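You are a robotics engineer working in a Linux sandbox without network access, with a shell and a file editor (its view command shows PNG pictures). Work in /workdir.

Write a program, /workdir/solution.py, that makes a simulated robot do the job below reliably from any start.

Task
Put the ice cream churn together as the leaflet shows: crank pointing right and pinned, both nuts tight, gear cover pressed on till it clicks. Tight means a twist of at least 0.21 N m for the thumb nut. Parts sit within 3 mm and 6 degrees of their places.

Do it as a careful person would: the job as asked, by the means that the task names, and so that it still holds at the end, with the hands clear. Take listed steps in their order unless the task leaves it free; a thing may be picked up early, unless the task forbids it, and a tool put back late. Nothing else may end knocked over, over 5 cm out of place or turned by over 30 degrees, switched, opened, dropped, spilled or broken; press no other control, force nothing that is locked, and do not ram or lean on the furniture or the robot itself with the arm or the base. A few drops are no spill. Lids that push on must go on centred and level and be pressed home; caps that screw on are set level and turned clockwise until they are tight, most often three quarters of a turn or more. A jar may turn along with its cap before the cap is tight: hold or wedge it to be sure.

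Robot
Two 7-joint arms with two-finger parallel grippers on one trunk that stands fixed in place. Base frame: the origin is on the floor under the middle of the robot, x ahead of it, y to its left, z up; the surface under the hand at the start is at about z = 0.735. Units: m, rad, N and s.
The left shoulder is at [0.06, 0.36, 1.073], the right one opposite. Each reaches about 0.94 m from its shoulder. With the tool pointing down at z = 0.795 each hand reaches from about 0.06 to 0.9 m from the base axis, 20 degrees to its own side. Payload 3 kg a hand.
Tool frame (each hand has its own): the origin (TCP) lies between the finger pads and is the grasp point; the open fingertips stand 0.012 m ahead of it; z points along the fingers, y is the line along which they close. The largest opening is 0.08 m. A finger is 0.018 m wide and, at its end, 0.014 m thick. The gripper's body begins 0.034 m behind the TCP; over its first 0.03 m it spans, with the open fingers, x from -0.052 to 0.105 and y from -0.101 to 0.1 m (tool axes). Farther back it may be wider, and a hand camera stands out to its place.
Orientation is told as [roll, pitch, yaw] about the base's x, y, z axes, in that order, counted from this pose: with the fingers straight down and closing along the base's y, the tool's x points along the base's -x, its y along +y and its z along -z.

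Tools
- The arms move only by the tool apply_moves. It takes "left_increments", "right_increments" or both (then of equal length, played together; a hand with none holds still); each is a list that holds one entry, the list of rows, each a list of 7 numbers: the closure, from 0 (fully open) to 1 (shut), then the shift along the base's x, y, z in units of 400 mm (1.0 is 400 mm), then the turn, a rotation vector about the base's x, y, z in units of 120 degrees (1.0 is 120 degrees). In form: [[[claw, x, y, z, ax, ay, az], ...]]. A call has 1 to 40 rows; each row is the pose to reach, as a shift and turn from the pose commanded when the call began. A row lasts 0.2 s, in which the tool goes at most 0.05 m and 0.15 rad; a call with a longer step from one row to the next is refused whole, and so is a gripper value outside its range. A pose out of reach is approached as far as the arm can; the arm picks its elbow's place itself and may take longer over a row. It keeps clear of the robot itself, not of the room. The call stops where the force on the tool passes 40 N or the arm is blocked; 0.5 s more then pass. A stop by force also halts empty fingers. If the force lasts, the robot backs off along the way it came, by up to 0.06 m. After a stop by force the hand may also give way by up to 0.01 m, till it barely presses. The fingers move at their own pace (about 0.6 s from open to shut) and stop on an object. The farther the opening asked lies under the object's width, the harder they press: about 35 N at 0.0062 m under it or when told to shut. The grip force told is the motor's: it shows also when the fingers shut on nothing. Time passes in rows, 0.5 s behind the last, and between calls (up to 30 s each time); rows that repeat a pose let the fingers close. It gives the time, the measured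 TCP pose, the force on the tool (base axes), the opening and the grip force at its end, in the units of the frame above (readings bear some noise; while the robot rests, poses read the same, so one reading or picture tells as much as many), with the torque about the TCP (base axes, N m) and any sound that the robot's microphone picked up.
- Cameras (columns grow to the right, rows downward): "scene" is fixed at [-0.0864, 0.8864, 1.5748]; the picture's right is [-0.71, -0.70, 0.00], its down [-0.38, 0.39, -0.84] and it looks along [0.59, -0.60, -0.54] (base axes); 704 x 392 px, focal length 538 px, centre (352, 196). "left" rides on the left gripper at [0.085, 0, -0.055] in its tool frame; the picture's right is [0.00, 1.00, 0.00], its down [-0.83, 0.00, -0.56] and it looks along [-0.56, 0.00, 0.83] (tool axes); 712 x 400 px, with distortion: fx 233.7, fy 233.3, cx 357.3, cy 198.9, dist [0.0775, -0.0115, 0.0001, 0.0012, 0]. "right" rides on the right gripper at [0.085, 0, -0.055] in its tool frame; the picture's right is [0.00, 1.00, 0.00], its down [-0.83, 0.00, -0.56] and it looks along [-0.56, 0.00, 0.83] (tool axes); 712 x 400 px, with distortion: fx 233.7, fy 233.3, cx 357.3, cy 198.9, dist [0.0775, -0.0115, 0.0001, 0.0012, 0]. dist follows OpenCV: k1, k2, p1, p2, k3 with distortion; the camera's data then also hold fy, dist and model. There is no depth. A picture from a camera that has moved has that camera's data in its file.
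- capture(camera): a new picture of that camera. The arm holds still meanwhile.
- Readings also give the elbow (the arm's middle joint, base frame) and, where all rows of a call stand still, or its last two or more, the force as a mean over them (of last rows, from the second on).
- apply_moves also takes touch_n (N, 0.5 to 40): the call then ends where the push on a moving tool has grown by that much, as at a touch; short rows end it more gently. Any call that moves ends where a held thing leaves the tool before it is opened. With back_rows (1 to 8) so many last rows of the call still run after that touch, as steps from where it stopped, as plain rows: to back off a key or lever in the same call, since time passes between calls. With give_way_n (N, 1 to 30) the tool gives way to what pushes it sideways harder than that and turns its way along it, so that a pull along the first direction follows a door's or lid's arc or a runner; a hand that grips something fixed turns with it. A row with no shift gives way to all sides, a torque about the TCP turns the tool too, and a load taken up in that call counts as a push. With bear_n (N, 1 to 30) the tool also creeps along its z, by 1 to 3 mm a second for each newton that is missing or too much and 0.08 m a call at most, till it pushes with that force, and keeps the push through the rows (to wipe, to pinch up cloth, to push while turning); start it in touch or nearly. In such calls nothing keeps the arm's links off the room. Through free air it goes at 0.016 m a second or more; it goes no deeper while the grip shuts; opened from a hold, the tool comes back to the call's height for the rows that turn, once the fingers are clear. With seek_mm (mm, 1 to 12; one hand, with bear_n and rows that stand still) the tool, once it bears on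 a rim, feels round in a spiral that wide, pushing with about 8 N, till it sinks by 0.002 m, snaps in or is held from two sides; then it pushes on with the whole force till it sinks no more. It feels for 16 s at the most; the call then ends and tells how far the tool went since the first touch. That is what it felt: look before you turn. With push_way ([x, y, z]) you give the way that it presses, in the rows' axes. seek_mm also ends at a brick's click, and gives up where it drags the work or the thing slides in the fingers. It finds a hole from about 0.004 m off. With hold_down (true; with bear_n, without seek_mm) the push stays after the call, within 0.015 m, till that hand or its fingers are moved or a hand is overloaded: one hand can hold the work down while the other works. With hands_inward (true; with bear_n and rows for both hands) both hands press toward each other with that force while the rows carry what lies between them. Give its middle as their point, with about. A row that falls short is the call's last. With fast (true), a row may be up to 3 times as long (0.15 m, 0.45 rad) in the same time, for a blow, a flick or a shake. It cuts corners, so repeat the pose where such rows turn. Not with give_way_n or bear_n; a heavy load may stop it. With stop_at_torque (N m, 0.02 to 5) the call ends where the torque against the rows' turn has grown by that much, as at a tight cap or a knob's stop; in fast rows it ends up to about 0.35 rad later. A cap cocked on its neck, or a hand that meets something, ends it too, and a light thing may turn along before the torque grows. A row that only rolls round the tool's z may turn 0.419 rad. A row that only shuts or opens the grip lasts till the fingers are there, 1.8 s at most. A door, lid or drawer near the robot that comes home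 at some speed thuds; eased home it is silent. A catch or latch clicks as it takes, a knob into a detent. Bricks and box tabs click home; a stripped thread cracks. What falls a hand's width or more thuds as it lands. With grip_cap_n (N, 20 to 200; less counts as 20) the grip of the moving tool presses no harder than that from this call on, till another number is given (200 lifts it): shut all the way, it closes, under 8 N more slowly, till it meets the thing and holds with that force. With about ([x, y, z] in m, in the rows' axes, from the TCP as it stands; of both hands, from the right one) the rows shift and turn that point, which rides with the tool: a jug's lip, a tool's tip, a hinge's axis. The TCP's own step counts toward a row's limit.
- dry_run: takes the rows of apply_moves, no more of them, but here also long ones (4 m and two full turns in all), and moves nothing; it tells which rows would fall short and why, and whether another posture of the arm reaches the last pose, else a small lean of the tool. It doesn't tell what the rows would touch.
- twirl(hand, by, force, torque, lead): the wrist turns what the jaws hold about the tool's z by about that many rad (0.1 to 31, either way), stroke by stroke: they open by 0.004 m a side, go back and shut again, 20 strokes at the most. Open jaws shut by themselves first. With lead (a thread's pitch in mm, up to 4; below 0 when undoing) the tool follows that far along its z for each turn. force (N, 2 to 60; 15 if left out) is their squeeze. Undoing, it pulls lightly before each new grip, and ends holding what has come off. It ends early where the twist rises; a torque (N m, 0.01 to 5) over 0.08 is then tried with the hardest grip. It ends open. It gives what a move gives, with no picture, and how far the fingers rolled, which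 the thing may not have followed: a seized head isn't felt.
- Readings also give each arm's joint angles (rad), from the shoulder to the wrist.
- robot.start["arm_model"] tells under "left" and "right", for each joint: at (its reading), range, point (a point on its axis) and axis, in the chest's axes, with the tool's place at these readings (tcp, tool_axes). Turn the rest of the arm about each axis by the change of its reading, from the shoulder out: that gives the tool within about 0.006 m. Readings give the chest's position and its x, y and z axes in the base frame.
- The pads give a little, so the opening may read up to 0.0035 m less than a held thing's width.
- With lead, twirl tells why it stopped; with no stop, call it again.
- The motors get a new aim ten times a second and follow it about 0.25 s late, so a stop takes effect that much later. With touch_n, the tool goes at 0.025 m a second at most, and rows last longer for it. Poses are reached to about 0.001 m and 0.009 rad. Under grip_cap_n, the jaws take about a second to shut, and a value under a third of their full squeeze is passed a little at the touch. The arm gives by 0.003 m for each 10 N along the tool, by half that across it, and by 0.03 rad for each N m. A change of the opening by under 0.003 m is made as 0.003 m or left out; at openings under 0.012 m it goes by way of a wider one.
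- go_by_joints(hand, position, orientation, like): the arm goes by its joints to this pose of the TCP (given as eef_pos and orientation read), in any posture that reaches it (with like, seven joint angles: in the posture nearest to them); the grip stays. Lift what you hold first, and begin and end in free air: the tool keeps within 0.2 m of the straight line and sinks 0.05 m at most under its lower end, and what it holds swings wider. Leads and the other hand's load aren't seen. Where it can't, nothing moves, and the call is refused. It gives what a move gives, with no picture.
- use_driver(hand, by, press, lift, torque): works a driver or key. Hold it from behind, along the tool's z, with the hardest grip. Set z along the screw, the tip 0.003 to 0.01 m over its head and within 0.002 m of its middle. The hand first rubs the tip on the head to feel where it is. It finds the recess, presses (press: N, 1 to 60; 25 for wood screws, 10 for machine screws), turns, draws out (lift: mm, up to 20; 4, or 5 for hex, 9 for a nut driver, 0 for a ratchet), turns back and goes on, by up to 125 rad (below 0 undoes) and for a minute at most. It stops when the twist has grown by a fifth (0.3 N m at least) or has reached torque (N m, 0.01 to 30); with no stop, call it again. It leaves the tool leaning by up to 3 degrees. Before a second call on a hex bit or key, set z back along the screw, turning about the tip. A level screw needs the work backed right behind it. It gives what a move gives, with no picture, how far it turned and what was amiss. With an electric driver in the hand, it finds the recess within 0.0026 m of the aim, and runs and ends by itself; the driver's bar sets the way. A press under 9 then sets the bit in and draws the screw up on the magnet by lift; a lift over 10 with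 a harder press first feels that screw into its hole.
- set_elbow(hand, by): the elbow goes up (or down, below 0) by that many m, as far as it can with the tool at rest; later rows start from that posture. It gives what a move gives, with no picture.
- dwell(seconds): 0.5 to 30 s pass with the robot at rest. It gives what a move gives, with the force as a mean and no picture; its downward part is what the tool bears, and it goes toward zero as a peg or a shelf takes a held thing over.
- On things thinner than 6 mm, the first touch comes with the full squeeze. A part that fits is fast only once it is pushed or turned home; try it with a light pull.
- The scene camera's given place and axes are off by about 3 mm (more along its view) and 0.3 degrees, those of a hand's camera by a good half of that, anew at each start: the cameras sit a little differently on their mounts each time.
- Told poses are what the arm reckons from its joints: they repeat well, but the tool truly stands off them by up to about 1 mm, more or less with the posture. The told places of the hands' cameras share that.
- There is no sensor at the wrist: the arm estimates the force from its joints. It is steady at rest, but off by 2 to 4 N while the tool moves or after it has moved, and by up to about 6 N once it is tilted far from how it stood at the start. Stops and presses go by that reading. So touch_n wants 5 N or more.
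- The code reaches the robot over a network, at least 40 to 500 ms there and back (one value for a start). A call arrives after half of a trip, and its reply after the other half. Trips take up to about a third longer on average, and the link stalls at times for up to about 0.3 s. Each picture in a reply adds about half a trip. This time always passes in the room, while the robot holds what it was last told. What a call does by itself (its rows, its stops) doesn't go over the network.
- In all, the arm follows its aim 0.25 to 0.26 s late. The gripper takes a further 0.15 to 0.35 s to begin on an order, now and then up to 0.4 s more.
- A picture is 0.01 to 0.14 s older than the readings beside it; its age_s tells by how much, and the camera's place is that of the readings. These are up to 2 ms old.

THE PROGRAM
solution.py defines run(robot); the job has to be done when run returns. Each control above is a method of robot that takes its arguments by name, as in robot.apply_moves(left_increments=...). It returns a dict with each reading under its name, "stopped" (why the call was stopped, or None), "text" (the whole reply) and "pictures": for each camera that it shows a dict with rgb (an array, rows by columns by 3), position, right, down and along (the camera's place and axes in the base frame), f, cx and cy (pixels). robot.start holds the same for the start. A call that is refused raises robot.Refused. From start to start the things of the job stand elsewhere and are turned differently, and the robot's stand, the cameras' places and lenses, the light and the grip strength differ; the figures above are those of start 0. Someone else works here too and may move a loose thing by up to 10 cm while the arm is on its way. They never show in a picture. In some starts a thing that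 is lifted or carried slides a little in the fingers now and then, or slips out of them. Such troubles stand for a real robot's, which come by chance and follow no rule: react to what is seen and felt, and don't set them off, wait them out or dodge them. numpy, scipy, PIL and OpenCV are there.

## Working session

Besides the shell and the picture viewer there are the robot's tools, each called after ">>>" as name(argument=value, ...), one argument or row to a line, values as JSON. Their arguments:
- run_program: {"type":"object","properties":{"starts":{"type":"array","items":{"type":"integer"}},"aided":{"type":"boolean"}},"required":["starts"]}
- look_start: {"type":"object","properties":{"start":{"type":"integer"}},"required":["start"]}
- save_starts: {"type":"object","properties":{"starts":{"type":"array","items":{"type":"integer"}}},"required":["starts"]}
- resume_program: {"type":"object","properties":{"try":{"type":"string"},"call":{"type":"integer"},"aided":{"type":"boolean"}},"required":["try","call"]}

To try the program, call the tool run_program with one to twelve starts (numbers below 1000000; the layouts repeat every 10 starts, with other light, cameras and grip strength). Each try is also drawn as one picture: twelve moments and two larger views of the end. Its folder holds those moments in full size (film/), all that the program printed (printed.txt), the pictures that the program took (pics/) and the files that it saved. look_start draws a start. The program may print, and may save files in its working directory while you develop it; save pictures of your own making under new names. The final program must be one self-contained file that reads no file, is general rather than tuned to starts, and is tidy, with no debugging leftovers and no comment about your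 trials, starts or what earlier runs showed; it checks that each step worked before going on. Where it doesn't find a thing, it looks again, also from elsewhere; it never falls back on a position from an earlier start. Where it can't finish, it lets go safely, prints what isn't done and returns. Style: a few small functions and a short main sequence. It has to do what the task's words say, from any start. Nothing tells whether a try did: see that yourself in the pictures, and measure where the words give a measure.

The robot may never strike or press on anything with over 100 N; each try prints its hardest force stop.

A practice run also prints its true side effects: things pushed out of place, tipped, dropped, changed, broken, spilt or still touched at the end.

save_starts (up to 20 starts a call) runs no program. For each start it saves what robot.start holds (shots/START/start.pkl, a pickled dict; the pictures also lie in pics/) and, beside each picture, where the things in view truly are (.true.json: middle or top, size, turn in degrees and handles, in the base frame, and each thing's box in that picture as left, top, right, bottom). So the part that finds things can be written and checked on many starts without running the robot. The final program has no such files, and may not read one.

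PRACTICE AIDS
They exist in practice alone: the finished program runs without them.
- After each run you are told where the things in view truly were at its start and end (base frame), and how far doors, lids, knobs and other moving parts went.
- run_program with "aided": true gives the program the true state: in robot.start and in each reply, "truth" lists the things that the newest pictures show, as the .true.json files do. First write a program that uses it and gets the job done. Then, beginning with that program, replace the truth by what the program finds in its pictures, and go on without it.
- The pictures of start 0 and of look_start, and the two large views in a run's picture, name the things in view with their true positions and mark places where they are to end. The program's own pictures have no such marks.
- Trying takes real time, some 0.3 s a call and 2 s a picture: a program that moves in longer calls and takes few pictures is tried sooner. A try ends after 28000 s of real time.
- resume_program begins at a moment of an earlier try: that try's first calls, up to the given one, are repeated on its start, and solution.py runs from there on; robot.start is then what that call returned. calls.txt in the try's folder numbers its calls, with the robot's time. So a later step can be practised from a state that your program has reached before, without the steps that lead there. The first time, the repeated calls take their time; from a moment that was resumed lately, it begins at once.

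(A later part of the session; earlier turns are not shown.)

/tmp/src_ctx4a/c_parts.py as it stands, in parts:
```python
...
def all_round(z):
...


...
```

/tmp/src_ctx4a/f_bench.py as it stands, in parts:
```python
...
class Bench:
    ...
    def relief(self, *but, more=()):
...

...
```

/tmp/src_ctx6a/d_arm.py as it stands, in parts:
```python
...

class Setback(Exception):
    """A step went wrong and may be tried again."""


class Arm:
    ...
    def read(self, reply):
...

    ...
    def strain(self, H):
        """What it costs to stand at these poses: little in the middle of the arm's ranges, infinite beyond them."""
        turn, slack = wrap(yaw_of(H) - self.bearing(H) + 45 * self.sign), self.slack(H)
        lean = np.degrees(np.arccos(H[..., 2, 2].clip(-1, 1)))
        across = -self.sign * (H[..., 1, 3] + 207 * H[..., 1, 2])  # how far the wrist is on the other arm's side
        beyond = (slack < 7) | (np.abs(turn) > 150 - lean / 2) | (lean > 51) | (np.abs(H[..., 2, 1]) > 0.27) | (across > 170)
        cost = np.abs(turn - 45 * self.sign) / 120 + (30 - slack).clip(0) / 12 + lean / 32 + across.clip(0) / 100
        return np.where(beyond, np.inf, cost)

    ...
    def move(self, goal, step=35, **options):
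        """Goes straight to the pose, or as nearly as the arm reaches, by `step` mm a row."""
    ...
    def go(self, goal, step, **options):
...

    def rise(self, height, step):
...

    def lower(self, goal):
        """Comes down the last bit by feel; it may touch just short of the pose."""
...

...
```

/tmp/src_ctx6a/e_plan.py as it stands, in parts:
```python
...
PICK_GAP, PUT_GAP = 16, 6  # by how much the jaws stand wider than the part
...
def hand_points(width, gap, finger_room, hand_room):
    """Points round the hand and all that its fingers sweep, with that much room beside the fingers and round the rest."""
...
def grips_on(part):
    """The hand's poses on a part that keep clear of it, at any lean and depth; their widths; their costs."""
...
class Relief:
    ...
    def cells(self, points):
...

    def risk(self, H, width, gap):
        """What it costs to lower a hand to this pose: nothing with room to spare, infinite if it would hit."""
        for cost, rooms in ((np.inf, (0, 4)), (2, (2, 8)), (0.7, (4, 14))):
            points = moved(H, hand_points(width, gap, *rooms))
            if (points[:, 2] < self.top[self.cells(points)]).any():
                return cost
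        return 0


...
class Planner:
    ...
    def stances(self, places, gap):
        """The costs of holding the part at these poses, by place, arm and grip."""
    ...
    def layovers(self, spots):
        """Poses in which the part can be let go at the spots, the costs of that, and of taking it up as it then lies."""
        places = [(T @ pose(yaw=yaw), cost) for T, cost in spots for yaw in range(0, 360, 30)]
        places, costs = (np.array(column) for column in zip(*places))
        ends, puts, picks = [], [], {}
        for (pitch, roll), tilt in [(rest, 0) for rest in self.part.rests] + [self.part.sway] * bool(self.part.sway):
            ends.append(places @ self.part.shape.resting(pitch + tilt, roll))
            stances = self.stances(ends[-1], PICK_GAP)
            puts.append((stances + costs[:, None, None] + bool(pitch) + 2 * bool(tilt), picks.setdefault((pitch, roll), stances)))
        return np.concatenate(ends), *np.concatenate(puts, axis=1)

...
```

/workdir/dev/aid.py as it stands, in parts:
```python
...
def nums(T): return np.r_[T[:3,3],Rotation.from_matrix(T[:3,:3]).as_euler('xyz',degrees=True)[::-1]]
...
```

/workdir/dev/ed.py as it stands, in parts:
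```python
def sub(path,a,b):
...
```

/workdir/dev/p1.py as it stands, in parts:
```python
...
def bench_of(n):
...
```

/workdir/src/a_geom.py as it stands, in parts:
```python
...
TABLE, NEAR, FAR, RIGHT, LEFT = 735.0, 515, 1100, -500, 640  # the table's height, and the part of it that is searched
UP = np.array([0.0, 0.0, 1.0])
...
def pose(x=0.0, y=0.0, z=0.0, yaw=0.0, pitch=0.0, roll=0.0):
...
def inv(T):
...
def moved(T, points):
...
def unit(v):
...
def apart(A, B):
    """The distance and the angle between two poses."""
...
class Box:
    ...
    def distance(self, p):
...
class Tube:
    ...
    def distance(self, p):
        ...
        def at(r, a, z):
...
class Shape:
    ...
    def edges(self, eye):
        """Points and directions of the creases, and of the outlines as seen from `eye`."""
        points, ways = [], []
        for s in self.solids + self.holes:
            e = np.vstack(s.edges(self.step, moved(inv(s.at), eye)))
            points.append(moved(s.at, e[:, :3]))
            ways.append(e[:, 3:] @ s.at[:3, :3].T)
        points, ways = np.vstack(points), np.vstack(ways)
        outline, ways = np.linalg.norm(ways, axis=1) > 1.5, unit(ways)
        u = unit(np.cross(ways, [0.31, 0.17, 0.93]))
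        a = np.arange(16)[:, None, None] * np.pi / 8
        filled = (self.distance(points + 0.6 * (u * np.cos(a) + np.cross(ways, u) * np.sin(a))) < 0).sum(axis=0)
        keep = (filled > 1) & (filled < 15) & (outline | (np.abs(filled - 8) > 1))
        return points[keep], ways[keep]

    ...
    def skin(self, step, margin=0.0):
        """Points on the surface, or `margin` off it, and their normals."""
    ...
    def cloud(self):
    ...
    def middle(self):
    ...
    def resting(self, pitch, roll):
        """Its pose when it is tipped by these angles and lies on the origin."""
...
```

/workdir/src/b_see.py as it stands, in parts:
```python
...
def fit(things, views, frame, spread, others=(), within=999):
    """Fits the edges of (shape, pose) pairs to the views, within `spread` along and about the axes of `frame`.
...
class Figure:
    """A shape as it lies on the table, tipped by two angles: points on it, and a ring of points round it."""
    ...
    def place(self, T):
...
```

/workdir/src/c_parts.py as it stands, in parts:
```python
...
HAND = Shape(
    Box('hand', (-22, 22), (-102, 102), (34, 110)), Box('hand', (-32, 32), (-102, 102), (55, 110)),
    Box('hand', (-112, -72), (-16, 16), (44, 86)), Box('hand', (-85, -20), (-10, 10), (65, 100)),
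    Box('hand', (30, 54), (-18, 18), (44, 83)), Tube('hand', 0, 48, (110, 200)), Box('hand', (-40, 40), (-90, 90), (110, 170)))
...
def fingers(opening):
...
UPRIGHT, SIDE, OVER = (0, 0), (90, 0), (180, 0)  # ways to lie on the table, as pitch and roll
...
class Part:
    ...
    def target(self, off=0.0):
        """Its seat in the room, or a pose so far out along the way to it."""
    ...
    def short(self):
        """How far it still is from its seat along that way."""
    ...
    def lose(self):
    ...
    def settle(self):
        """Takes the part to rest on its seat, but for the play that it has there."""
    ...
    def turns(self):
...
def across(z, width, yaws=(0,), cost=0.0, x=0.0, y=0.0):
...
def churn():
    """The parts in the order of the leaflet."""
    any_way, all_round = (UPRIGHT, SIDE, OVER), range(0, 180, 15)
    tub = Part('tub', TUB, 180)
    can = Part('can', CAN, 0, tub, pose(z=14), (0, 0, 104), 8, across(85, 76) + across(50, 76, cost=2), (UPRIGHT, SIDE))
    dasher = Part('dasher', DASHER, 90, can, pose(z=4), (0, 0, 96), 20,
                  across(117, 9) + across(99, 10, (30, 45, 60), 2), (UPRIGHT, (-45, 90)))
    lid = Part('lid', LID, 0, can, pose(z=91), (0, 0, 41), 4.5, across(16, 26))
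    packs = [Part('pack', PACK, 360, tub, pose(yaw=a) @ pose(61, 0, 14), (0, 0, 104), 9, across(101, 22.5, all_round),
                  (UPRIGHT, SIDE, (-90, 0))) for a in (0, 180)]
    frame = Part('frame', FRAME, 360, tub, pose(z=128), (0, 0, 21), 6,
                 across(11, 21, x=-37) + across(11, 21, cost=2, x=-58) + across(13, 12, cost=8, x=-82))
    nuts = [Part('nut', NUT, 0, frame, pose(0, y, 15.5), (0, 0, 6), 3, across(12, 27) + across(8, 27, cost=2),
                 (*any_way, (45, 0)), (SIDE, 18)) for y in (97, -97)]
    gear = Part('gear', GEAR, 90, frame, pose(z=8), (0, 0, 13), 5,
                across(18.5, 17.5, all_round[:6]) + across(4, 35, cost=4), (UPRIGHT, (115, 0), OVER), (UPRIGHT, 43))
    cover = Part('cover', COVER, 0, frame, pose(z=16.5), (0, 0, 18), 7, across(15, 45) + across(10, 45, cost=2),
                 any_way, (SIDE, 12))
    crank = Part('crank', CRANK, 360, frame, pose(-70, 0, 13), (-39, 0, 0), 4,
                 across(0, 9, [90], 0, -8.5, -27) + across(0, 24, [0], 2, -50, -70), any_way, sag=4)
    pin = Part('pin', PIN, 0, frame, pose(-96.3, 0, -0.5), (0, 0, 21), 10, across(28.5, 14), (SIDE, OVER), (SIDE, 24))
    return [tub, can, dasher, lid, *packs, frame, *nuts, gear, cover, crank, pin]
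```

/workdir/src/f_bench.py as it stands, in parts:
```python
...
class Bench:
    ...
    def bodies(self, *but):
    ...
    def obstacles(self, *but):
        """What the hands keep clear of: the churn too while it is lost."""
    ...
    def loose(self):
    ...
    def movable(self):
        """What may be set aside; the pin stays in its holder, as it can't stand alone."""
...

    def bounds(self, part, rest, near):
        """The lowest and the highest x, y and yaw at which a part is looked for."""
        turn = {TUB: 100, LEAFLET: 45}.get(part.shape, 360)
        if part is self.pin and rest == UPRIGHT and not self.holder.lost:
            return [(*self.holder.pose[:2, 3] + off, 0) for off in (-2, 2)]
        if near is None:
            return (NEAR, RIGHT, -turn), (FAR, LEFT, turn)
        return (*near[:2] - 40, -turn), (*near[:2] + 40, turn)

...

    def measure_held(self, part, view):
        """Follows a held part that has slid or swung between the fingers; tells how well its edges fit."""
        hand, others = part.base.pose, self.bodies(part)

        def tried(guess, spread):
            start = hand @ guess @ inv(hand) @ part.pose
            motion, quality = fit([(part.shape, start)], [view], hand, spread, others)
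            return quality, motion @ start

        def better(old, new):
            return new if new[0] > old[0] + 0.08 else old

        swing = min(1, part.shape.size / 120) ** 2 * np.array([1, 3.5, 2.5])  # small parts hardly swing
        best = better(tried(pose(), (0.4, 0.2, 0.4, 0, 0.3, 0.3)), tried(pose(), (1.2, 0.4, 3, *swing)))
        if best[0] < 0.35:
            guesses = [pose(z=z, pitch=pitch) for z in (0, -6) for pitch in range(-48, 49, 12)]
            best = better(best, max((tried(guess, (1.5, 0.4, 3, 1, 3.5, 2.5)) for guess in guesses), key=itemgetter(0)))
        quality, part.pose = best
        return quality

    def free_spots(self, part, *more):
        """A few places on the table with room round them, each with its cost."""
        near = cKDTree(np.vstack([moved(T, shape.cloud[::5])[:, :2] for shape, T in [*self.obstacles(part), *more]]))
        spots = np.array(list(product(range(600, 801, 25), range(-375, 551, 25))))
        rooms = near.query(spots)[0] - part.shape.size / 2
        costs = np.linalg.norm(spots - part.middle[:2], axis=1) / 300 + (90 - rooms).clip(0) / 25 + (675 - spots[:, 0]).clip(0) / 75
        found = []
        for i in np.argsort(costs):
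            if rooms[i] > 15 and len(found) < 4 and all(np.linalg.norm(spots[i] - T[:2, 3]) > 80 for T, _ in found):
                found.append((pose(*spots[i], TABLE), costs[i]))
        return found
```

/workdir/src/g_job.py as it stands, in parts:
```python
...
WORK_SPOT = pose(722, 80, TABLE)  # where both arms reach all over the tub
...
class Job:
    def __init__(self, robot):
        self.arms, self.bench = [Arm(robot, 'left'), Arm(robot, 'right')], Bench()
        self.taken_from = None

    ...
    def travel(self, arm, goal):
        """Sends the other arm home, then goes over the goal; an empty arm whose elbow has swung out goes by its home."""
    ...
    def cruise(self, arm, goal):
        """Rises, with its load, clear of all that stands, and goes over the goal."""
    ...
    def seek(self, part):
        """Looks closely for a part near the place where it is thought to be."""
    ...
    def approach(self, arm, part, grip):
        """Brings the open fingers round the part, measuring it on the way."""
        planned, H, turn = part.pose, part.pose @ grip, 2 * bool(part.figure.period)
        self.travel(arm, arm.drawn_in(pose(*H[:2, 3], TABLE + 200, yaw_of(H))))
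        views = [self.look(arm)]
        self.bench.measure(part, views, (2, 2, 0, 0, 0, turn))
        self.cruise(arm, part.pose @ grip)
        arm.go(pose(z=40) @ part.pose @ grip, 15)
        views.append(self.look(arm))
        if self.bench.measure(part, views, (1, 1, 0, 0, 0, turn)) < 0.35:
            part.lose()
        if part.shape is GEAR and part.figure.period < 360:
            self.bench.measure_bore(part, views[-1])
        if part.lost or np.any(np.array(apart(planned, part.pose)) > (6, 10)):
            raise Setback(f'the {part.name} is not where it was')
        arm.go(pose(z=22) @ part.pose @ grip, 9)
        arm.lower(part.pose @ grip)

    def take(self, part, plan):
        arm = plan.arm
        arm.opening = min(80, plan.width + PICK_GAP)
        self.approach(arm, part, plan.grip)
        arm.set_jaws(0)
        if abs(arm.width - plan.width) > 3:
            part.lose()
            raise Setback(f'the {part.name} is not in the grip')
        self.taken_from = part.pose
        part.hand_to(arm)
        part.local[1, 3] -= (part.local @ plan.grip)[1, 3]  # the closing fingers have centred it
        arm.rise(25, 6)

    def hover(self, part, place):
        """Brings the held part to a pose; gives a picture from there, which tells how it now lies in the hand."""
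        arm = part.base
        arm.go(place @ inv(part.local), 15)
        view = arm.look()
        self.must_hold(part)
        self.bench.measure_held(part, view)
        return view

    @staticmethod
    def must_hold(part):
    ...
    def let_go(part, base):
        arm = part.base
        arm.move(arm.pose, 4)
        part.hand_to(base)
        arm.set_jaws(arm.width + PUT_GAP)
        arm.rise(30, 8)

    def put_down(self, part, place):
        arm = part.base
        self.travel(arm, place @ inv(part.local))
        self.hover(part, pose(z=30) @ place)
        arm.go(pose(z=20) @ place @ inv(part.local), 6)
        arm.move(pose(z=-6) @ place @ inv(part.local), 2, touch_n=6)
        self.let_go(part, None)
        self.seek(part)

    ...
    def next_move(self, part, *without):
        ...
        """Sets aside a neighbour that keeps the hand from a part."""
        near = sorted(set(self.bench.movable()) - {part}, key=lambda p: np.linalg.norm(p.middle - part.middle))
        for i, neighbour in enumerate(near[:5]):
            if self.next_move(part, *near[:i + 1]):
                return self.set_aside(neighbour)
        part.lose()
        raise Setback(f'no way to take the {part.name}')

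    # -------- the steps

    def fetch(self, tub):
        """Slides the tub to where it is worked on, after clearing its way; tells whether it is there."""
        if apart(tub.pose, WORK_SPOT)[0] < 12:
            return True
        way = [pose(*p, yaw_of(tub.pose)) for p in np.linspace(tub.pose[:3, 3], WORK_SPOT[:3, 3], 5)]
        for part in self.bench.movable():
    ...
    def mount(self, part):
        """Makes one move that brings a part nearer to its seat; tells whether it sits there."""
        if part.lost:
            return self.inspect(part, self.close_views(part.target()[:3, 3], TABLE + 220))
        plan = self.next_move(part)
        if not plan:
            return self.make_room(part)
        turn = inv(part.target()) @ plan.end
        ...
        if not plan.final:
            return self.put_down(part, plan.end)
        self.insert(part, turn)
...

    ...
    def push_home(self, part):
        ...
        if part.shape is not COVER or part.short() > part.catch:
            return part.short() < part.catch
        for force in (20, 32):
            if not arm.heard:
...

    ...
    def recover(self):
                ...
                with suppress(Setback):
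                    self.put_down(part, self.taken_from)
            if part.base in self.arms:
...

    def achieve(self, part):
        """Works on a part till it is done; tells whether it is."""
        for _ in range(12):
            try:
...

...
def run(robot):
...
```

```bash
cd /workdir; cat > /tmp/e8.py <<'EOF'
exec(open('/workdir/dev/ed.py').read())
sub('src/f_bench.py','''        spots = np.array(list(product(range(600, 801, 25), range(-375, 551, 25))))
        rooms = near.query(spots)[0] - part.shape.size / 2
''','''        spots = np.array(list(product(range(600, 851, 25), range(-400, 551, 25))))
        rooms = near.query(spots)[0] - (part.shape.high - part.shape.low).max() / 2
''')
sub('src/f_bench.py','''len(found) < 4 and''','''len(found) < 5 and''')
sub('src/e_plan.py','''    def risk(self, H, width, gap):''','''    def clear(self, points):
        return (points[:, 2] >= self.top[self.cells(points)]).all()

    def risk(self, H, width, gap):''')
sub('src/e_plan.py','''            points = moved(H, hand_points(width, gap, *rooms))
            if (points[:, 2] < self.top[self.cells(points)]).any():
                return cost''','''            if not self.clear(moved(H, hand_points(width, gap, *rooms))):
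                return cost''')
sub('src/e_plan.py','''            stances = self.stances(ends[-1], PICK_GAP)
''','''            stances = self.stances(ends[-1], PICK_GAP)
            stances[[not self.relief.clear(moved(T, halo) * [1, 1, 0] + (TABLE + 1) * UP) for T in ends[-1]]] = np.inf
''')
sub('src/e_plan.py','''        ends, puts, picks = [], [], {}
''','''        ends, puts, picks, halo = [], [], {}, self.part.shape.skin(5, 8)[0]
''')
EOF
python3 /tmp/e8.py; cat > dev/mc.py <<'EOF'
# random landings after a slip, ideal execution: python3 dev/mc.py seed0 seed1 [names]
exec(open('/workdir/dev/p1.py').read().split("if __name__")[0])
from copy import deepcopy
BASE={}
def fresh(n):
    if n not in BASE:
        job=bench_of(n); BASE[n]=(job,[p.local for p in job.bench.parts])
    job,Ts=BASE[n]
    for p,T in zip(job.bench.parts,Ts): p.base,p.local,p.lost,p.figure=None,T,False,Figure(p.shape,p.period,0,0)
    return job
def lie(p,T):
    rest=min(p.rests,key=lambda r:np.linalg.norm(pose(pitch=r[0],roll=r[1])[2,:3]-(T[2,:3] if p.period else np.array([-np.hypot(*T[2,:2]),0,T[2,2]]))))
    p.figure=F=Figure(p.shape,p.period,*rest)
    ax=T[:3,2]; yaw=F.place(T)[2] if p.period or abs(ax[2])>0.99 else np.degrees(np.arctan2(ax[1],ax[0]))
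    p.base=None; p.local=F.at([*moved(T,p.shape.middle)[:2],yaw])
def case(seed,names=None):
    rng=np.random.default_rng(seed); job=fresh(40+seed%10); B=job.bench
    k=rng.choice([i for i,p in enumerate(B.parts) if i and (not names or p.name in names)]); p=B.parts[k]
    for q in B.parts[1:k]: q.lost=True; q.settle()
    others=B.obstacles(p); start=p.middle[:2]; rest=p.rests[rng.integers(len(p.rests))] if p is not B.pin else SIDE
    F=Figure(p.shape,p.period,*rest); along=rng.uniform(0,1)*(rng.random()<0.3)
    for _ in range(300):
        xy=start+along*(WORK_SPOT[:2,3]-start)+rng.normal(size=2)*rng.choice([20,50]); T=F.at([*xy,rng.uniform(0,360)]); pts=moved(T,p.shape.cloud[::3])
        if xy[0]>540 and np.linalg.norm(xy-WORK_SPOT[:2,3])>90 and all(s.distance(moved(inv(U),pts)).min()>0.5 for s,U in others): break
        along*=0.98
    p.local,p.figure=T,F
    return job,p,'%d %s %s (%.0f %.0f %.0f) tub %.0f'%(seed,p.name,rest,*F.place(T),np.linalg.norm(xy-WORK_SPOT[:2,3]))
def play(job,p,limit=8):
    out=[]
    def take(part,plan): out.append('%s%s %.0f>%.0f'%('' if part is p else '['+part.name+']',plan.arm.side[0],nums(part.pose@plan.grip)[4],nums(plan.end@plan.grip)[4])); job.plan=plan; return plan
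    job.take=take; job.put_down=lambda part,*a:lie(part,job.plan.end); job.insert=lambda *a:0; job.let_go=lambda *a:0; job.inspect=lambda *a:True
    if hasattr(Job,'sweep'):
        def sweep(part,arm,H,shift): out.append('SHOVE %s'%shift[:2].round()); part.local=pose(*shift)@part.local
        job.sweep=sweep
    for a in job.arms: a.look=lambda:0
    for _ in range(limit):
        try:
            if job.mount(p): return out,True
        except Setback as e: return out+[str(e)],False
    return out+['LOOP'],False
if __name__=='__main__':
    for seed in range(int(sys.argv[1]),int(sys.argv[2])) if sys.argv[1]!='-' else map(int,sys.argv[2].split(',')):
        t=time.time(); job,p,txt=case(seed,sys.argv[3] if len(sys.argv)>3 else None); out,ok=play(job,p)
        print('ok  ' if ok else 'FAIL',txt,'|',', '.join(out),'%.0fs'%(time.time()-t),flush=True)
EOF
export OMP_NUM_THREADS=1 OPENBLAS_NUM_THREADS=1; (timeout 550 python3 dev/mc.py 0 100 > /tmp/mc0.txt 2>&1 &) ; timeout 550 python3 dev/mc.py 100 200 > /tmp/mc1.txt 2>&1; sleep 3; cat /tmp/mc0.txt /tmp/mc1.txt | grep -c . ; grep -h -v '^ok' /tmp/mc0.txt /tmp/mc1.txt | sort -k3,3
```

```text
29
FAIL 108 can (90, 0) (822 192 80) tub 150 | [pack]l 0>0, no way to take the can 77s
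FAIL 13 crank (180, 0) (727 -72 -139) tub 152 | no way to take the crank 7s
FAIL 107 dasher (-45, 90) (901 387 150) tub 355 | no way to take the dasher 76s
FAIL 1 frame (0, 0) (853 -91 102) tub 216 | no way to take the frame 24s
FAIL 6 frame (0, 0) (897 -106 -54) tub 255 | no way to take the frame 30s
FAIL 104 gear (180, 0) (717 -31 -95) tub 111 | no way to take the gear 45s
FAIL 5 gear (180, 0) (724 -224 147) tub 304 | r -24>41, r 42>-23, r 42>-23, r 42>-23, r 42>-23, r 42>-23, r 42>-23, r 42>-23, LOOP 186s
FAIL 110 nut (45, 0) (607 141 25) tub 130 | no way to take the nut 89s
FAIL 12 nut (90, 0) (739 204 -18) tub 126 | no way to take the nut 77s
FAIL 15 pin (90, 0) (578 -45 53) tub 191 | no way to take the pin 8s
```

```bash
cd /workdir; cat /tmp/mc0.txt /tmp/mc1.txt | sort -k3,3 | cut -c1-200; cat > /tmp/t.py <<'EOF'
import sys; sys.argv=['x']
exec(open('/workdir/dev/mc.py').read().split("if __name__")[0])
import cProfile
job,p,txt=case(5)
for q in job.bench.parts: t=time.time(); print(q.name,len(grips_on(q)[0]),len(q.turns()),'%.1f'%(time.time()-t))
print([len(hand_points(27,16,*r)) for r in ((0,4),(2,8),(4,14))])
cProfile.run('job.next_move(p)','/tmp/prof')
import pstats; pstats.Stats('/tmp/prof').sort_stats('cumtime').print_stats(14)
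EOF
python3 /tmp/t.py | cut -c1-150
```

```text
FAIL 108 can (90, 0) (822 192 80) tub 150 | [pack]l 0>0, no way to take the can 77s
ok   10 cover (180, 0) (719 -263 -112) tub 343 | r 48>-30, r 42>-48 30s
ok   100 cover (180, 0) (746 -104 -76) tub 186 | r 48>-30, r 42>-48 34s
ok   3 cover (0, 0) (589 -229 172) tub 337 | r -6>-6 8s
FAIL 13 crank (180, 0) (727 -72 -139) tub 152 | no way to take the crank 7s
ok   0 crank (90, 0) (696 -100 -142) tub 182 | r -42>48 10s
ok   2 crank (0, 0) (555 -60 68) tub 218 | l -6>-6 2s
FAIL 107 dasher (-45, 90) (901 387 150) tub 355 | no way to take the dasher 76s
ok   11 dasher (0, 0) (838 426 25) tub 365 | l 0>0 7s
ok   14 dasher (-45, 90) (890 457 -154) tub 413 | [pack]l 0>0, l -6>-6, l 40>-48, l -6>-6 80s
FAIL 1 frame (0, 0) (853 -91 102) tub 216 | no way to take the frame 24s
FAIL 6 frame (0, 0) (897 -106 -54) tub 255 | no way to take the frame 30s
ok   102 frame (0, 0) (851 -201 167) tub 309 | r -6>-6 3s
ok   111 frame (0, 0) (860 -201 39) tub 313 | r -18>-18 3s
ok   9 frame (0, 0) (917 -135 -30) tub 290 | r 36>36 2s
FAIL 104 gear (180, 0) (717 -31 -95) tub 111 | no way to take the gear 45s
FAIL 5 gear (180, 0) (724 -224 147) tub 304 | r -24>41, r 42>-23, r 42>-23, r 42>-23, r 42>-23, r 42>-23, r 42>-23, r 42>-23, LOOP 186s
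ok   4 gear (180, 0) (719 -314 -71) tub 394 | r 42>-23, r 43>-29, r -6>-6 53s
ok   8 gear (0, 0) (733 -313 158) tub 393 | r -6>-6 4s
ok   112 lid (0, 0) (749 266 179) tub 188 | l 0>0 1s
FAIL 110 nut (45, 0) (607 141 25) tub 130 | no way to take the nut 89s
FAIL 12 nut (90, 0) (739 204 -18) tub 126 | no way to take the nut 77s
ok   103 nut (90, 0) (583 188 104) tub 176 | l -24>21, l -21>24 34s
ok   106 nut (45, 0) (640 268 117) tub 206 | l -21>24 6s
ok   109 nut (180, 0) (654 320 55) tub 250 | l -24>48, l 42>-48 28s
ok   101 pack (-90, 0) (738 433 -47) tub 353 | [pack]l 0>0, l 18>18, l 48>-42, l 0>0 114s
ok   105 pack (90, 0) (756 243 12) tub 167 | l -6>-6, l 42>-48, l -24>-24 38s
FAIL 15 pin (90, 0) (578 -45 53) tub 191 | no way to take the pin 8s
ok   7 pin (90, 0) (580 -88 -46) tub 219 | r 48>-42 4sTraceback (most recent call last):
  File "/tmp/t.py", line 2, in <module>
    exec(open('/workdir/dev/mc.py').read().split("if __name__")[0])
    ~~~~^^^^^^^^^^^^^^^^^^^^^^^^^^^^^^^^^^^^^^^^^^^^^^^^^^^^^^^^^^^
  File "<string>", line 2
    exec(open('/workdir/dev/p1.py').read().split("
                                                 ^
SyntaxError: unterminated string literal (detected at line 2)
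```

```bash
cd /workdir; cat > dev/mcl.py <<'EOF'
import sys; ARGS=sys.argv[1:]; sys.argv=['x']
__name__='lib'; exec(open('/workdir/dev/mc.py').read())
EOF
cat > /tmp/t.py <<'EOF'
exec(open('/workdir/dev/mcl.py').read())
import cProfile
job,p,txt=case(5)
for q in job.bench.parts[1:]: t=time.time(); print(q.name,len(grips_on(q)[0]),len(q.turns()),'%.1f'%(time.time()-t))
print([len(hand_points(27,16,*r)) for r in ((0,4),(2,8),(4,14))])
pr=cProfile.Profile(); pr.enable(); job.next_move(p); pr.disable()
import pstats; pstats.Stats(pr).sort_stats('cumtime').print_stats(14)
EOF
python3 /tmp/t.py | cut -c1-150
```

```text
Traceback (most recent call last):
  File "/tmp/t.py", line 1, in <module>
    exec(open('/workdir/dev/mcl.py').read())
    ~~~~^^^^^^^^^^^^^^^^^^^^^^^^^^^^^^^^^^^^
  File "<string>", line 2, in <module>
  File "<string>", line 2, in <module>
  File "<string>", line 2, in <module>
  File "<string>", line 1, in <module>
  File "<string>", line 5, in <module>
  File "/workdir/src/c_parts.py", line 67, in <module>
    @dataclass(eq=False)
     ~~~~~~~~~^^^^^^^^^^
AttributeError: 'NoneType' object has no attribute '__dict__'. Did you mean: '__dir__'?
```

```bash
cd /workdir; cat > dev/mcl.py <<'EOF'
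import sys; ARGS=sys.argv[1:]; sys.argv=['x']
exec(open('/workdir/dev/mc.py').read().rsplit("if __name__",1)[0])
EOF
python3 /tmp/t.py | cut -c1-150
```

```text
can 194 24 0.5
dasher 1108 4 3.7
lid 10 24 0.3
pack 1393 1 2.5
pack 1393 1 2.4
frame 607 1 1.7
nut 960 24 0.3
nut 960 24 0.3
gear 1384 4 2.2
cover 960 24 0.3
crank 504 1 0.6
pin 480 24 0.2
[6572, 7369, 8822]
         2668600 function calls (2668574 primitive calls) in 23.339 seconds

   Ordered by: cumulative time
   List reduced from 172 to 14 due to restriction <14>

   ncalls  tottime  percall  cumtime  percall filename:lineno(function)
        1    0.000    0.000   23.339   23.339 /workdir/src/g_job.py:158(next_move)
        7    0.288    0.041   22.951    3.279 /workdir/src/e_plan.py:73(stances)
    51072    0.202    0.000   22.542    0.000 /workdir/src/e_plan.py:47(risk)
        1    0.004    0.004   20.754   20.754 /workdir/src/e_plan.py:112(roundabout)
        1    0.008    0.008   20.748   20.748 /workdir/src/e_plan.py:94(layovers)
   123691    5.012    0.000   12.271    0.000 /workdir/src/e_plan.py:44(clear)
   123756    8.600    0.000    9.515    0.000 /workdir/src/a_geom.py:31(moved)
   123705    2.588    0.000    6.869    0.000 /workdir/src/e_plan.py:41(cells)
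   247454    0.114    0.000    3.271    0.000 {method 'clip' of 'numpy.ndarray' objects}
        1    0.000    0.000    1.886    1.886 /workdir/src/e_plan.py:109(direct)
        1    0.000    0.000    1.886    1.886 /workdir/src/e_plan.py:89(seats)
   247426    1.017    0.000    1.017    0.000 {method 'astype' of 'numpy.ndarray' objects}
```

```bash
cd /workdir; cp -r src /tmp/src_ctx6b; cat > src/e_plan.py <<'EOF'


# ---------------------------------------------------------------- planning

PICK_GAP, PUT_GAP = 16, 6  # by how much the jaws stand wider than the part
DEPTHS = [(0, 3, 0), (0, 8, 0.2), (5, 8, 3), (-5, 8, 3)]  # the TCP's x and z from the pinch, and what that costs


@cache
def hand_points(width, gap, finger_room, hand_room):
    """Points round the hand and all that its fingers sweep, with that much room beside the fingers and round the rest."""
    tips = fingers(min(80, width + gap)).skin(2.5, finger_room)[0]
    tips = tips[(np.abs(tips[:, 1]) > min(80, width + gap) / 2 + 4) & (tips[:, 2] > -12.1)]
    closed = fingers(width + 3).skin(2.5)[0]
    body, normals = HAND.skin(7, hand_room)
    return np.asfortranarray(np.vstack([tips, closed[closed[:, 2] < 10], body[normals[:, 2] < 0.5]]), np.float32)


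@cache
def grips_on(part):
    """The hand's poses on a part that keep clear of it, at any lean and depth; their widths; their costs."""
    found = []
    for (pinch, width, cost), lean, flip, (x, z, more) in product(part.pinches, range(-180, 180, 6), (0, 180), DEPTHS):
        G = pinch @ pose(pitch=lean) @ pose(x, 0, z, flip)
        points = moved(G, hand_points(width, PICK_GAP, 0, 3))
        points = points[((points > part.shape.low - 1) & (points < part.shape.high + 1)).all(axis=1)]
        if not len(points) or part.shape.distance(points).min() > 0.5:
            found.append((G, width, cost + more))
    return [np.array(column) for column in zip(*found)]


class Relief:
    """The heights of things over the table, on a grid of 2 mm."""

    def __init__(self, bodies):
        self.top = np.full(700 * 900, TABLE + 0.5, np.float32)
        for shape, T in bodies:
            np.maximum.at(self.top, *self.cells(T, shape.cloud))

    @staticmethod
    def cells(T, points):
        x, y, z = T[:3, :3].astype(np.float32) @ points.T + T[:3, 3:].astype(np.float32)
        return (x / 2).astype(np.int32) * 900 + (y / 2 + 450).astype(np.int32), z

    def clear(self, T, points):
        cells, heights = self.cells(T, points)
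        return (heights >= self.top.take(cells, mode='clip')).all()

    def tallest(self, T, points):
        """The greatest height over or under the points."""
        return self.top.take(self.cells(T, points)[0], mode='clip').max() - TABLE

    def risk(self, H, width, gap):
        """What it costs to lower a hand to this pose: nothing with room to spare, infinite if it would hit."""
        poses = [H, above(H, 40)] if abs(H[2, 1]) > 0.1 else [H]
        for cost, rooms in ((np.inf, (0, 4)), (2, (2, 8)), (0.7, (4, 14))):
            if not all(self.clear(T, hand_points(width, gap, *rooms)) for T in poses):
                return cost
        return 0


@dataclass
class Plan:
    arm: Arm
    grip: np.ndarray  # the hand's pose on the part
    width: float      # between the fingers
    end: np.ndarray   # the part's pose where it goes
    final: bool       # whether that is its seat


class Planner:
    """Chooses the arm and the grip for a part's next move."""

    def __init__(self, arms, part, obstacles):
        self.arms, self.part, self.relief = arms, part, Relief(obstacles)
        self.grips, self.widths, self.costs = grips_on(part)
        self.picks = self.stances(part.pose @ part.turns(), PICK_GAP)
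        if self.relief.tallest(part.pose, part.shape.cloud) > 112:  # it would catch under the churn
            self.picks += np.inf

    def stances(self, places, gap):
        """The costs of holding the part at these poses, by place, arm and grip."""
        hands = places[:, None] @ self.grips
        costs = np.stack([arm.strain(hands) for arm in self.arms], 1) + self.costs / 2
        for place, grip in np.argwhere(np.isfinite(costs).any(axis=1)):
            costs[place, :, grip] += self.relief.risk(hands[place, grip], self.widths[grip], gap)
        return costs

    def best(self, ends, puts, finals):
        """The cheapest move to one of the ends, of which so many are the seat; None if there is none."""
        total = self.picks.min(axis=0) + puts.min(axis=0)
        arm, grip = np.unravel_index(total.argmin(), total.shape)
        if total[arm, grip] < np.inf:
            turn, end = self.part.turns()[self.picks[:, arm, grip].argmin()], puts[:, arm, grip].argmin()
            return Plan(self.arms[arm], turn @ self.grips[grip], self.widths[grip], ends[end] @ inv(turn), end < finals)

    @cached_property
    def seats(self):
        home, out = (self.part.target(off) @ self.part.turns() for off in (0, np.linalg.norm(self.part.entry)))
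        return home, np.maximum(self.stances(home, PUT_GAP), self.stances(out, PUT_GAP))

    def layovers(self, spots):
        """Poses in which the part can be let go at the spots, the costs of that, and of taking it up as it then lies."""
        places = [(T @ pose(yaw=yaw), cost) for T, cost in spots for yaw in range(0, 360, 30)]
        places, costs = (np.array(column) for column in zip(*places))
        ends, puts, picks, halo = [], [], {}, self.part.shape.skin(5, 8)[0]
        for (pitch, roll), tilt in [(rest, 0) for rest in self.part.rests] + [self.part.sway] * bool(self.part.sway):
            ends.append(places @ self.part.shape.resting(pitch + tilt, roll))
            stances = self.stances(ends[-1], PICK_GAP)
            stances[[self.relief.tallest(T, halo) > 1 for T in ends[-1]]] = np.inf
            puts.append((stances + costs[:, None, None] + bool(pitch) + 2 * bool(tilt), picks.setdefault((pitch, roll), stances)))
        return np.concatenate(ends), *np.concatenate(puts, axis=1)

    def aside(self, spots):
        return self.best(*self.layovers(spots)[:2], 0) if spots else None

    def direct(self):
        return self.best(*self.seats, len(self.seats[0]))

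    def roundabout(self, spots):
        """The first of up to four moves that take the part to its seat by way of the table."""
        if not spots or self.picks.min() == np.inf:
            return None
        (seats, mounts), (ends, puts, picks) = self.seats, self.layovers(spots)
        onward = mounts.min(axis=0)
        for _ in range(3):
            via = puts + 4 + (picks + onward).min(axis=(1, 2), keepdims=True)
            onward = np.minimum(onward, via.min(axis=0))
        return self.best(np.concatenate([seats, ends]), np.concatenate([mounts, via]), len(seats))


def crowding(obstacles, part, spots):
    """The room that a part has at each of the spots, and what it costs to have it there."""
    near = cKDTree(np.vstack([moved(T, shape.cloud[::5])[:, :2] for shape, T in obstacles]))
    rooms = near.query(spots)[0] - (part.shape.high - part.shape.low).max() / 2
    return rooms, (90 - rooms).clip(0) / 25 + (np.abs(spots[:, 0] - 735) - 60).clip(0) / 75


def free_spots(obstacles, part):
    """A few places on the table with room round them, each with its cost."""
    spots, found = np.array(list(product(range(600, 851, 25), range(-400, 551, 25)))), []
    rooms, costs = crowding(obstacles, part, spots)
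    costs += np.linalg.norm(spots - part.middle[:2], axis=1) / 300
    for i in np.argsort(costs):
        if rooms[i] > 15 and len(found) < 5 and all(np.linalg.norm(spots[i] - T[:2, 3]) > 80 for T, _ in found):
            found.append((pose(*spots[i], TABLE), costs[i]))
    return found


def open_ways(obstacles, part):
    """The shifts along the table that take a part past its neighbours, each with the cost of where it ends."""
    points = moved(part.pose, part.shape.cloud[::9])
    near = cKDTree(np.vstack([moved(T, shape.cloud) for shape, T in obstacles]))
    for heading, length in product(range(0, 360, 15), (35, 70)):
        shift = length * pose(yaw=heading)[:3, 0]
        touching = [np.isfinite(near.query(points + share * shift, distance_upper_bound=4)[0]).sum() for share in (0, 0.3, 0.6, 1)]
        if max(touching) == touching[0] and (points + shift)[:, 0].min() > NEAR + 25:
            yield shift, crowding(obstacles, part, (part.middle + shift)[None, :2])[1][0]


def pushes(arms, obstacles, part):
    """Ways to push a part along the table with shut fingers: the cost, the arm, the hand's start and the shift."""
    relief, own, shut = Relief(obstacles), Relief([part.body]), hand_points(0, 0, 2, 8)
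    middle, width = moved(part.pose, part.shape.cloud).mean(axis=0), part.shape.size
    for (shift, cost), yaw, lean in product(open_ways(obstacles, part), range(0, 360, 30), (0, -20, 20, -45, 45)):
        for aside in (0, -0.12, 0.12, -0.25, 0.25):
            H = pose(*(middle + aside * width * np.cross(UP, unit(shift)))[:2], 0, yaw, lean)
            H[2, 3] = TABLE + 2.5 - (shut @ H[2, :3]).min()
            steps = (pose(*-back * unit(shift)) @ H for back in range(0, 150, 5))
            start = next((T for T in steps if own.clear(T, shut)), H)
            path = np.array([pose(*share * shift) @ start for share in (0, 0.3, 0.7, 1.1)])
            if start is not H and not own.clear(path[1], shut) and all(relief.clear(T, shut) for T in path):
                for arm in arms:
                    yield cost + 4 * abs(aside) + apart(start, H)[0] / 50 + arm.strain(path).max() / 4, arm, start, shift
EOF
cat > /tmp/e9.py <<'EOF'
exec(open('/workdir/dev/ed.py').read())
s=open('/workdir/src/f_bench.py').read(); i=s.index('    def free_spots'); open('/workdir/src/f_bench.py','w').write(s[:i].rstrip()+'\n')
s=open('/workdir/src/f_bench.py').read(); i=s.index('    def measure_held'); open('/workdir/src/f_bench.py','w').write(s[:i]+'''    def measure_held(self, part, view):
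        """Follows a held part that has slid or swung a little between the fingers; tells how well its edges fit."""
        swing = min(1, part.shape.size / 120) ** 2 * np.array([1, 3.5, 2.5])  # small parts hardly swing
        still, slid = (fit([part.body], [view], part.base.pose, spread, self.bodies(part))
                       for spread in ((0.4, 0.2, 0.4, 0, 0.3, 0.3), (1.2, 0.4, 3, *swing)))
        motion, quality = slid if slid[1] > still[1] + 0.08 else still
        part.pose = motion @ part.pose
        return quality
''')
sub('src/f_bench.py','''    def bounds(self''','''    def prefer_upright(self, part):
        """Lets a like part that stands go first."""
        for twin in self.loose():
            if twin.shape is part.shape and twin.pose[2, 2] > part.pose[2, 2] + 0.1:
                part.local, part.figure, twin.local, twin.figure = twin.local, twin.figure, part.local, part.figure

    def bounds(self''')
sub('src/d_arm.py','''class Setback(Exception):''','''def above(H, height):
    """The pose from which the hand comes down to this one with no sideways sweep of its fingers."""
    return pose(*height * unit(UP - H[2, 1] * H[:3, 1])) @ H


class Setback(Exception):''')
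sub('src/d_arm.py','''        lean = np.degrees(np.arccos(H[..., 2, 2].clip(-1, 1)))
''','''        lean, roll = np.degrees([np.arccos(H[..., 2, 2].clip(-1, 1)), np.arcsin(np.abs(H[..., 2, 1]).clip(0, 1))])
''')
sub('src/d_arm.py','''(np.abs(H[..., 2, 1]) > 0.27)''','''(roll > 35)''')
sub('src/d_arm.py','''lean / 32 + across''','''(lean + roll) / 32 + across''')
sub('src/g_job.py','''        self.cruise(arm, part.pose @ grip)
        arm.go(pose(z=40) @ part.pose @ grip, 15)
''','''        self.cruise(arm, above(part.pose @ grip, 40))
        arm.go(above(part.pose @ grip, 40), 15)
''')
sub('src/g_job.py','''arm.go(pose(z=22) @ part.pose @ grip, 9)''','''arm.go(above(part.pose @ grip, 22), 9)''')
sub('src/g_job.py','''        self.taken_from = part.pose
''','''        self.taken_at = arm.aim
''')
sub('src/g_job.py','''        self.taken_from = None''','''        self.taken_at = None''')
sub('src/g_job.py','''self.put_down(part, self.taken_from)''','''self.put_down(part, self.taken_at)''')
sub('src/g_job.py','''        self.bench.measure_held(part, view)
        return view
''','''        if self.bench.measure_held(part, view) < 0.27:
            raise Setback(f'the {part.name} has swung in the fingers')
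        return view
''')
sub('src/g_job.py','''        arm.rise(30, 8)

    def put_down''','''        arm.go(above(arm.aim, 30), 8)

    def put_down''')
s=open('/workdir/src/g_job.py').read(); i=s.index('    def put_down'); j=s.index('    # -------- the steps')
open('/workdir/src/g_job.py','w').write(s[:i]+'''    def put_down(self, part, H):
        """Lowers the hand toward a pose till the part that it holds stands on the table, and looks how it lies then."""
        arm = part.base
        self.travel(arm, H)
        self.must_hold(part)
        arm.go(pose(z=20 + part.shape.size / 4) @ H, 15)
        for _ in range(3):
            if arm.pose[2, 3] > H[2, 3] + 4:
                arm.move(pose(z=-6) @ H, 2.5, touch_n=6)
        self.let_go(part, None)
        self.seek(part)

    def shove(self, part, obstacles):
        """Pushes a part that can't be taken up along the table, to where there is more room or reach."""
        cost, arm, start, shift = min(pushes(self.arms, obstacles, part), key=itemgetter(0), default=[np.inf] * 4)
        part.lose()
        if cost == np.inf:
            raise Setback(f'no way to get at the {part.name}')
        arm.opening = 3
        self.travel(arm, start)
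        arm.go(pose(z=30) @ start, 15)
        arm.lower(start)
        arm.move(pose(*1.1 * shift) @ start, 4, touch_n=12)
        arm.move(pose(*-8 * unit(shift) + 2 * UP) @ arm.pose, 4)
        arm.rise(30, 8)
        part.pose = pose(*shift) @ part.pose
        self.seek(part)

    def set_aside(self, part, *taken):
        """Moves a part to a free spot that is clear of the (shape, pose) pairs too."""
        obstacles = self.bench.obstacles(part)
        plan = Planner(self.arms, part, obstacles).aside(free_spots([*obstacles, *taken], part))
        if not plan:
            return self.shove(part, obstacles)
        self.take(part, plan)
        self.put_down(part, plan.end @ plan.grip)

    def next_move(self, part, *without):
        planner = Planner(self.arms, part, self.bench.obstacles(part, *without))
        return planner.direct() or planner.roundabout(free_spots(self.bench.obstacles(part), part))

    def make_room(self, part):
        """Sets aside a neighbour that keeps the hand from a part, or else shoves the part."""
        near = sorted(set(self.bench.movable()) - {part}, key=lambda p: np.linalg.norm(p.middle - part.middle))
        for neighbour in near[:3]:
            if self.next_move(part, neighbour):
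                return self.set_aside(neighbour)
        self.shove(part, self.bench.obstacles(part))

'''+s[j:])
sub('src/g_job.py','''        plan = self.next_move(part)
        if not plan:
            return self.make_room''','''        self.bench.prefer_upright(part)
        plan = self.next_move(part)
        if not plan:
            return self.make_room''')
sub('src/g_job.py','''            return self.put_down(part, plan.end)''','''            return self.put_down(part, plan.end @ plan.grip)''')
sub('src/g_job.py','''            return part.short() < part.catch
''','''            return part.short() < part.catch and apart(part.pose, part.target())[0] < part.catch + 5
''')
sub('src/g_job.py','range(12)','range(16)')
sub('src/c_parts.py','across(99, 10, (30, 45, 60), 2)','across(99, 10, all_round[1:6], 2)')
sub('dev/mc.py','''    if hasattr(Job,'sweep'):
        def sweep(part,arm,H,shift): out.append('SHOVE %s'%shift[:2].round()); part.local=pose(*shift)@part.local
        job.sweep=sweep
''','''    def shove(part,obstacles):
        t=time.time(); cost, arm, start, shift = min(pushes(job.arms, obstacles, part), key=itemgetter(0), default=[np.inf] * 4)
        if cost==np.inf: raise Setback('no push')
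        out.append('SHOVE %s %s lean %.0f back %.0f (%.0fs)'%('' if part is p else part.name,shift[:2].round(),nums(start)[4],np.linalg.norm(start[:2,3]-part.middle[:2]),time.time()-t)); part.local=pose(*shift)@part.local
    job.shove=shove
''')
sub('dev/mc.py',"""'%s%s %.0f>%.0f'%(""","""'%s%s %.0f/%.0f>%.0f/%.0f t%.0f'%(""")
sub('dev/mc.py',"""nums(part.pose@plan.grip)[4],nums(plan.end@plan.grip)[4]""","""*nums(part.pose@plan.grip)[4:],*nums(plan.end@plan.grip)[4:],tilt(plan.end)""")
EOF
python3 /tmp/e9.py; export OMP_NUM_THREADS=1 OPENBLAS_NUM_THREADS=1; (timeout 500 python3 dev/mc.py - 108,13,107,1,6 > /tmp/mc0.txt 2>&1 &) ; timeout 500 python3 dev/mc.py - 104,110,12,15,5 > /tmp/mc1.txt 2>&1; while pgrep -f dev/mc.py >/dev/null; do sleep 2; done; cat /tmp/mc0.txt /tmp/mc1.txt
```

```text
ok   108 can (90, 0) (822 192 80) tub 150 | l 0/0>0/0 t90, l 48/-0>-42/-0 t0, l 0/0>0/0 t0 11s
ok   13 crank (180, 0) (727 -72 -139) tub 152 | SHOVE  [ 68. -18.] lean -20 back 17 (9s), r 12/0>12/0 t180, r 48/-0>-42/0 t90, r 42/0>-48/0 t0 17s
FAIL 107 dasher (-45, 90) (901 387 150) tub 355 | [pack]l 0/0>0/0 t0, [pack]l 0/0>0/0 t0, [pack]l 0/0>0/0 t0, [pack]l 0/0>0/0 t0, [pack]l 0/0>0/0 t0, [pack]l 0/0>0/0 t0, [pack]l 0/0>0/0 t0, [pack]l 0/0>0/0 t0, LOOP 103s
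FAIL 1 frame (0, 0) (853 -91 102) tub 216 | SHOVE  [-9. 34.] lean -20 back 66 (1s), no push 6s
FAIL 6 frame (0, 0) (897 -106 -54) tub 255 | SHOVE  [ -0. -70.] lean -20 back 58 (15s), SHOVE  [ 18. -30.] lean -45 back 12 (21s), SHOVE  [ 25. -25.] lean -45 back 5 (21s), SHOVE  [  9. -34.] lean -20 back 62 (21s), SHOVE  [ -0. -70.] lean -20 back 58 (20s), SHOVE  [ -0. -70.] lean -20 back 58 (20s), SHOVE  [ -0. -70.] lean -20 back 58 (20s), SHOVE  [ -0. -35.] lean 45 back 58 (21s), LOOP 163s
FAIL 104 gear (180, 0) (717 -31 -95) tub 111 | no push 18s
ok   110 nut (45, 0) (607 141 25) tub 130 | SHOVE  [35. 61.] lean -20 back 36 (8s), SHOVE  [35. 61.] lean -20 back 35 (10s), SHOVE  [61. 35.] lean 0 back 34 (11s), l 21/0>-24/0 t0 52s
FAIL 12 nut (90, 0) (739 204 -18) tub 126 | no push 14s
FAIL 15 pin (90, 0) (578 -45 53) tub 191 | SHOVE  [30. 17.] lean -20 back 30 (5s), no push 12s
FAIL 5 gear (180, 0) (724 -224 147) tub 304 | r -24/0>41/0 t115, r 42/0>-23/0 t115, r 42/0>-23/0 t115, r 42/0>-23/0 t115, r 42/0>-23/0 t115, r 42/0>-23/0 t115, r 42/0>-23/0 t115, r 42/0>-23/0 t115, LOOP 50s
```

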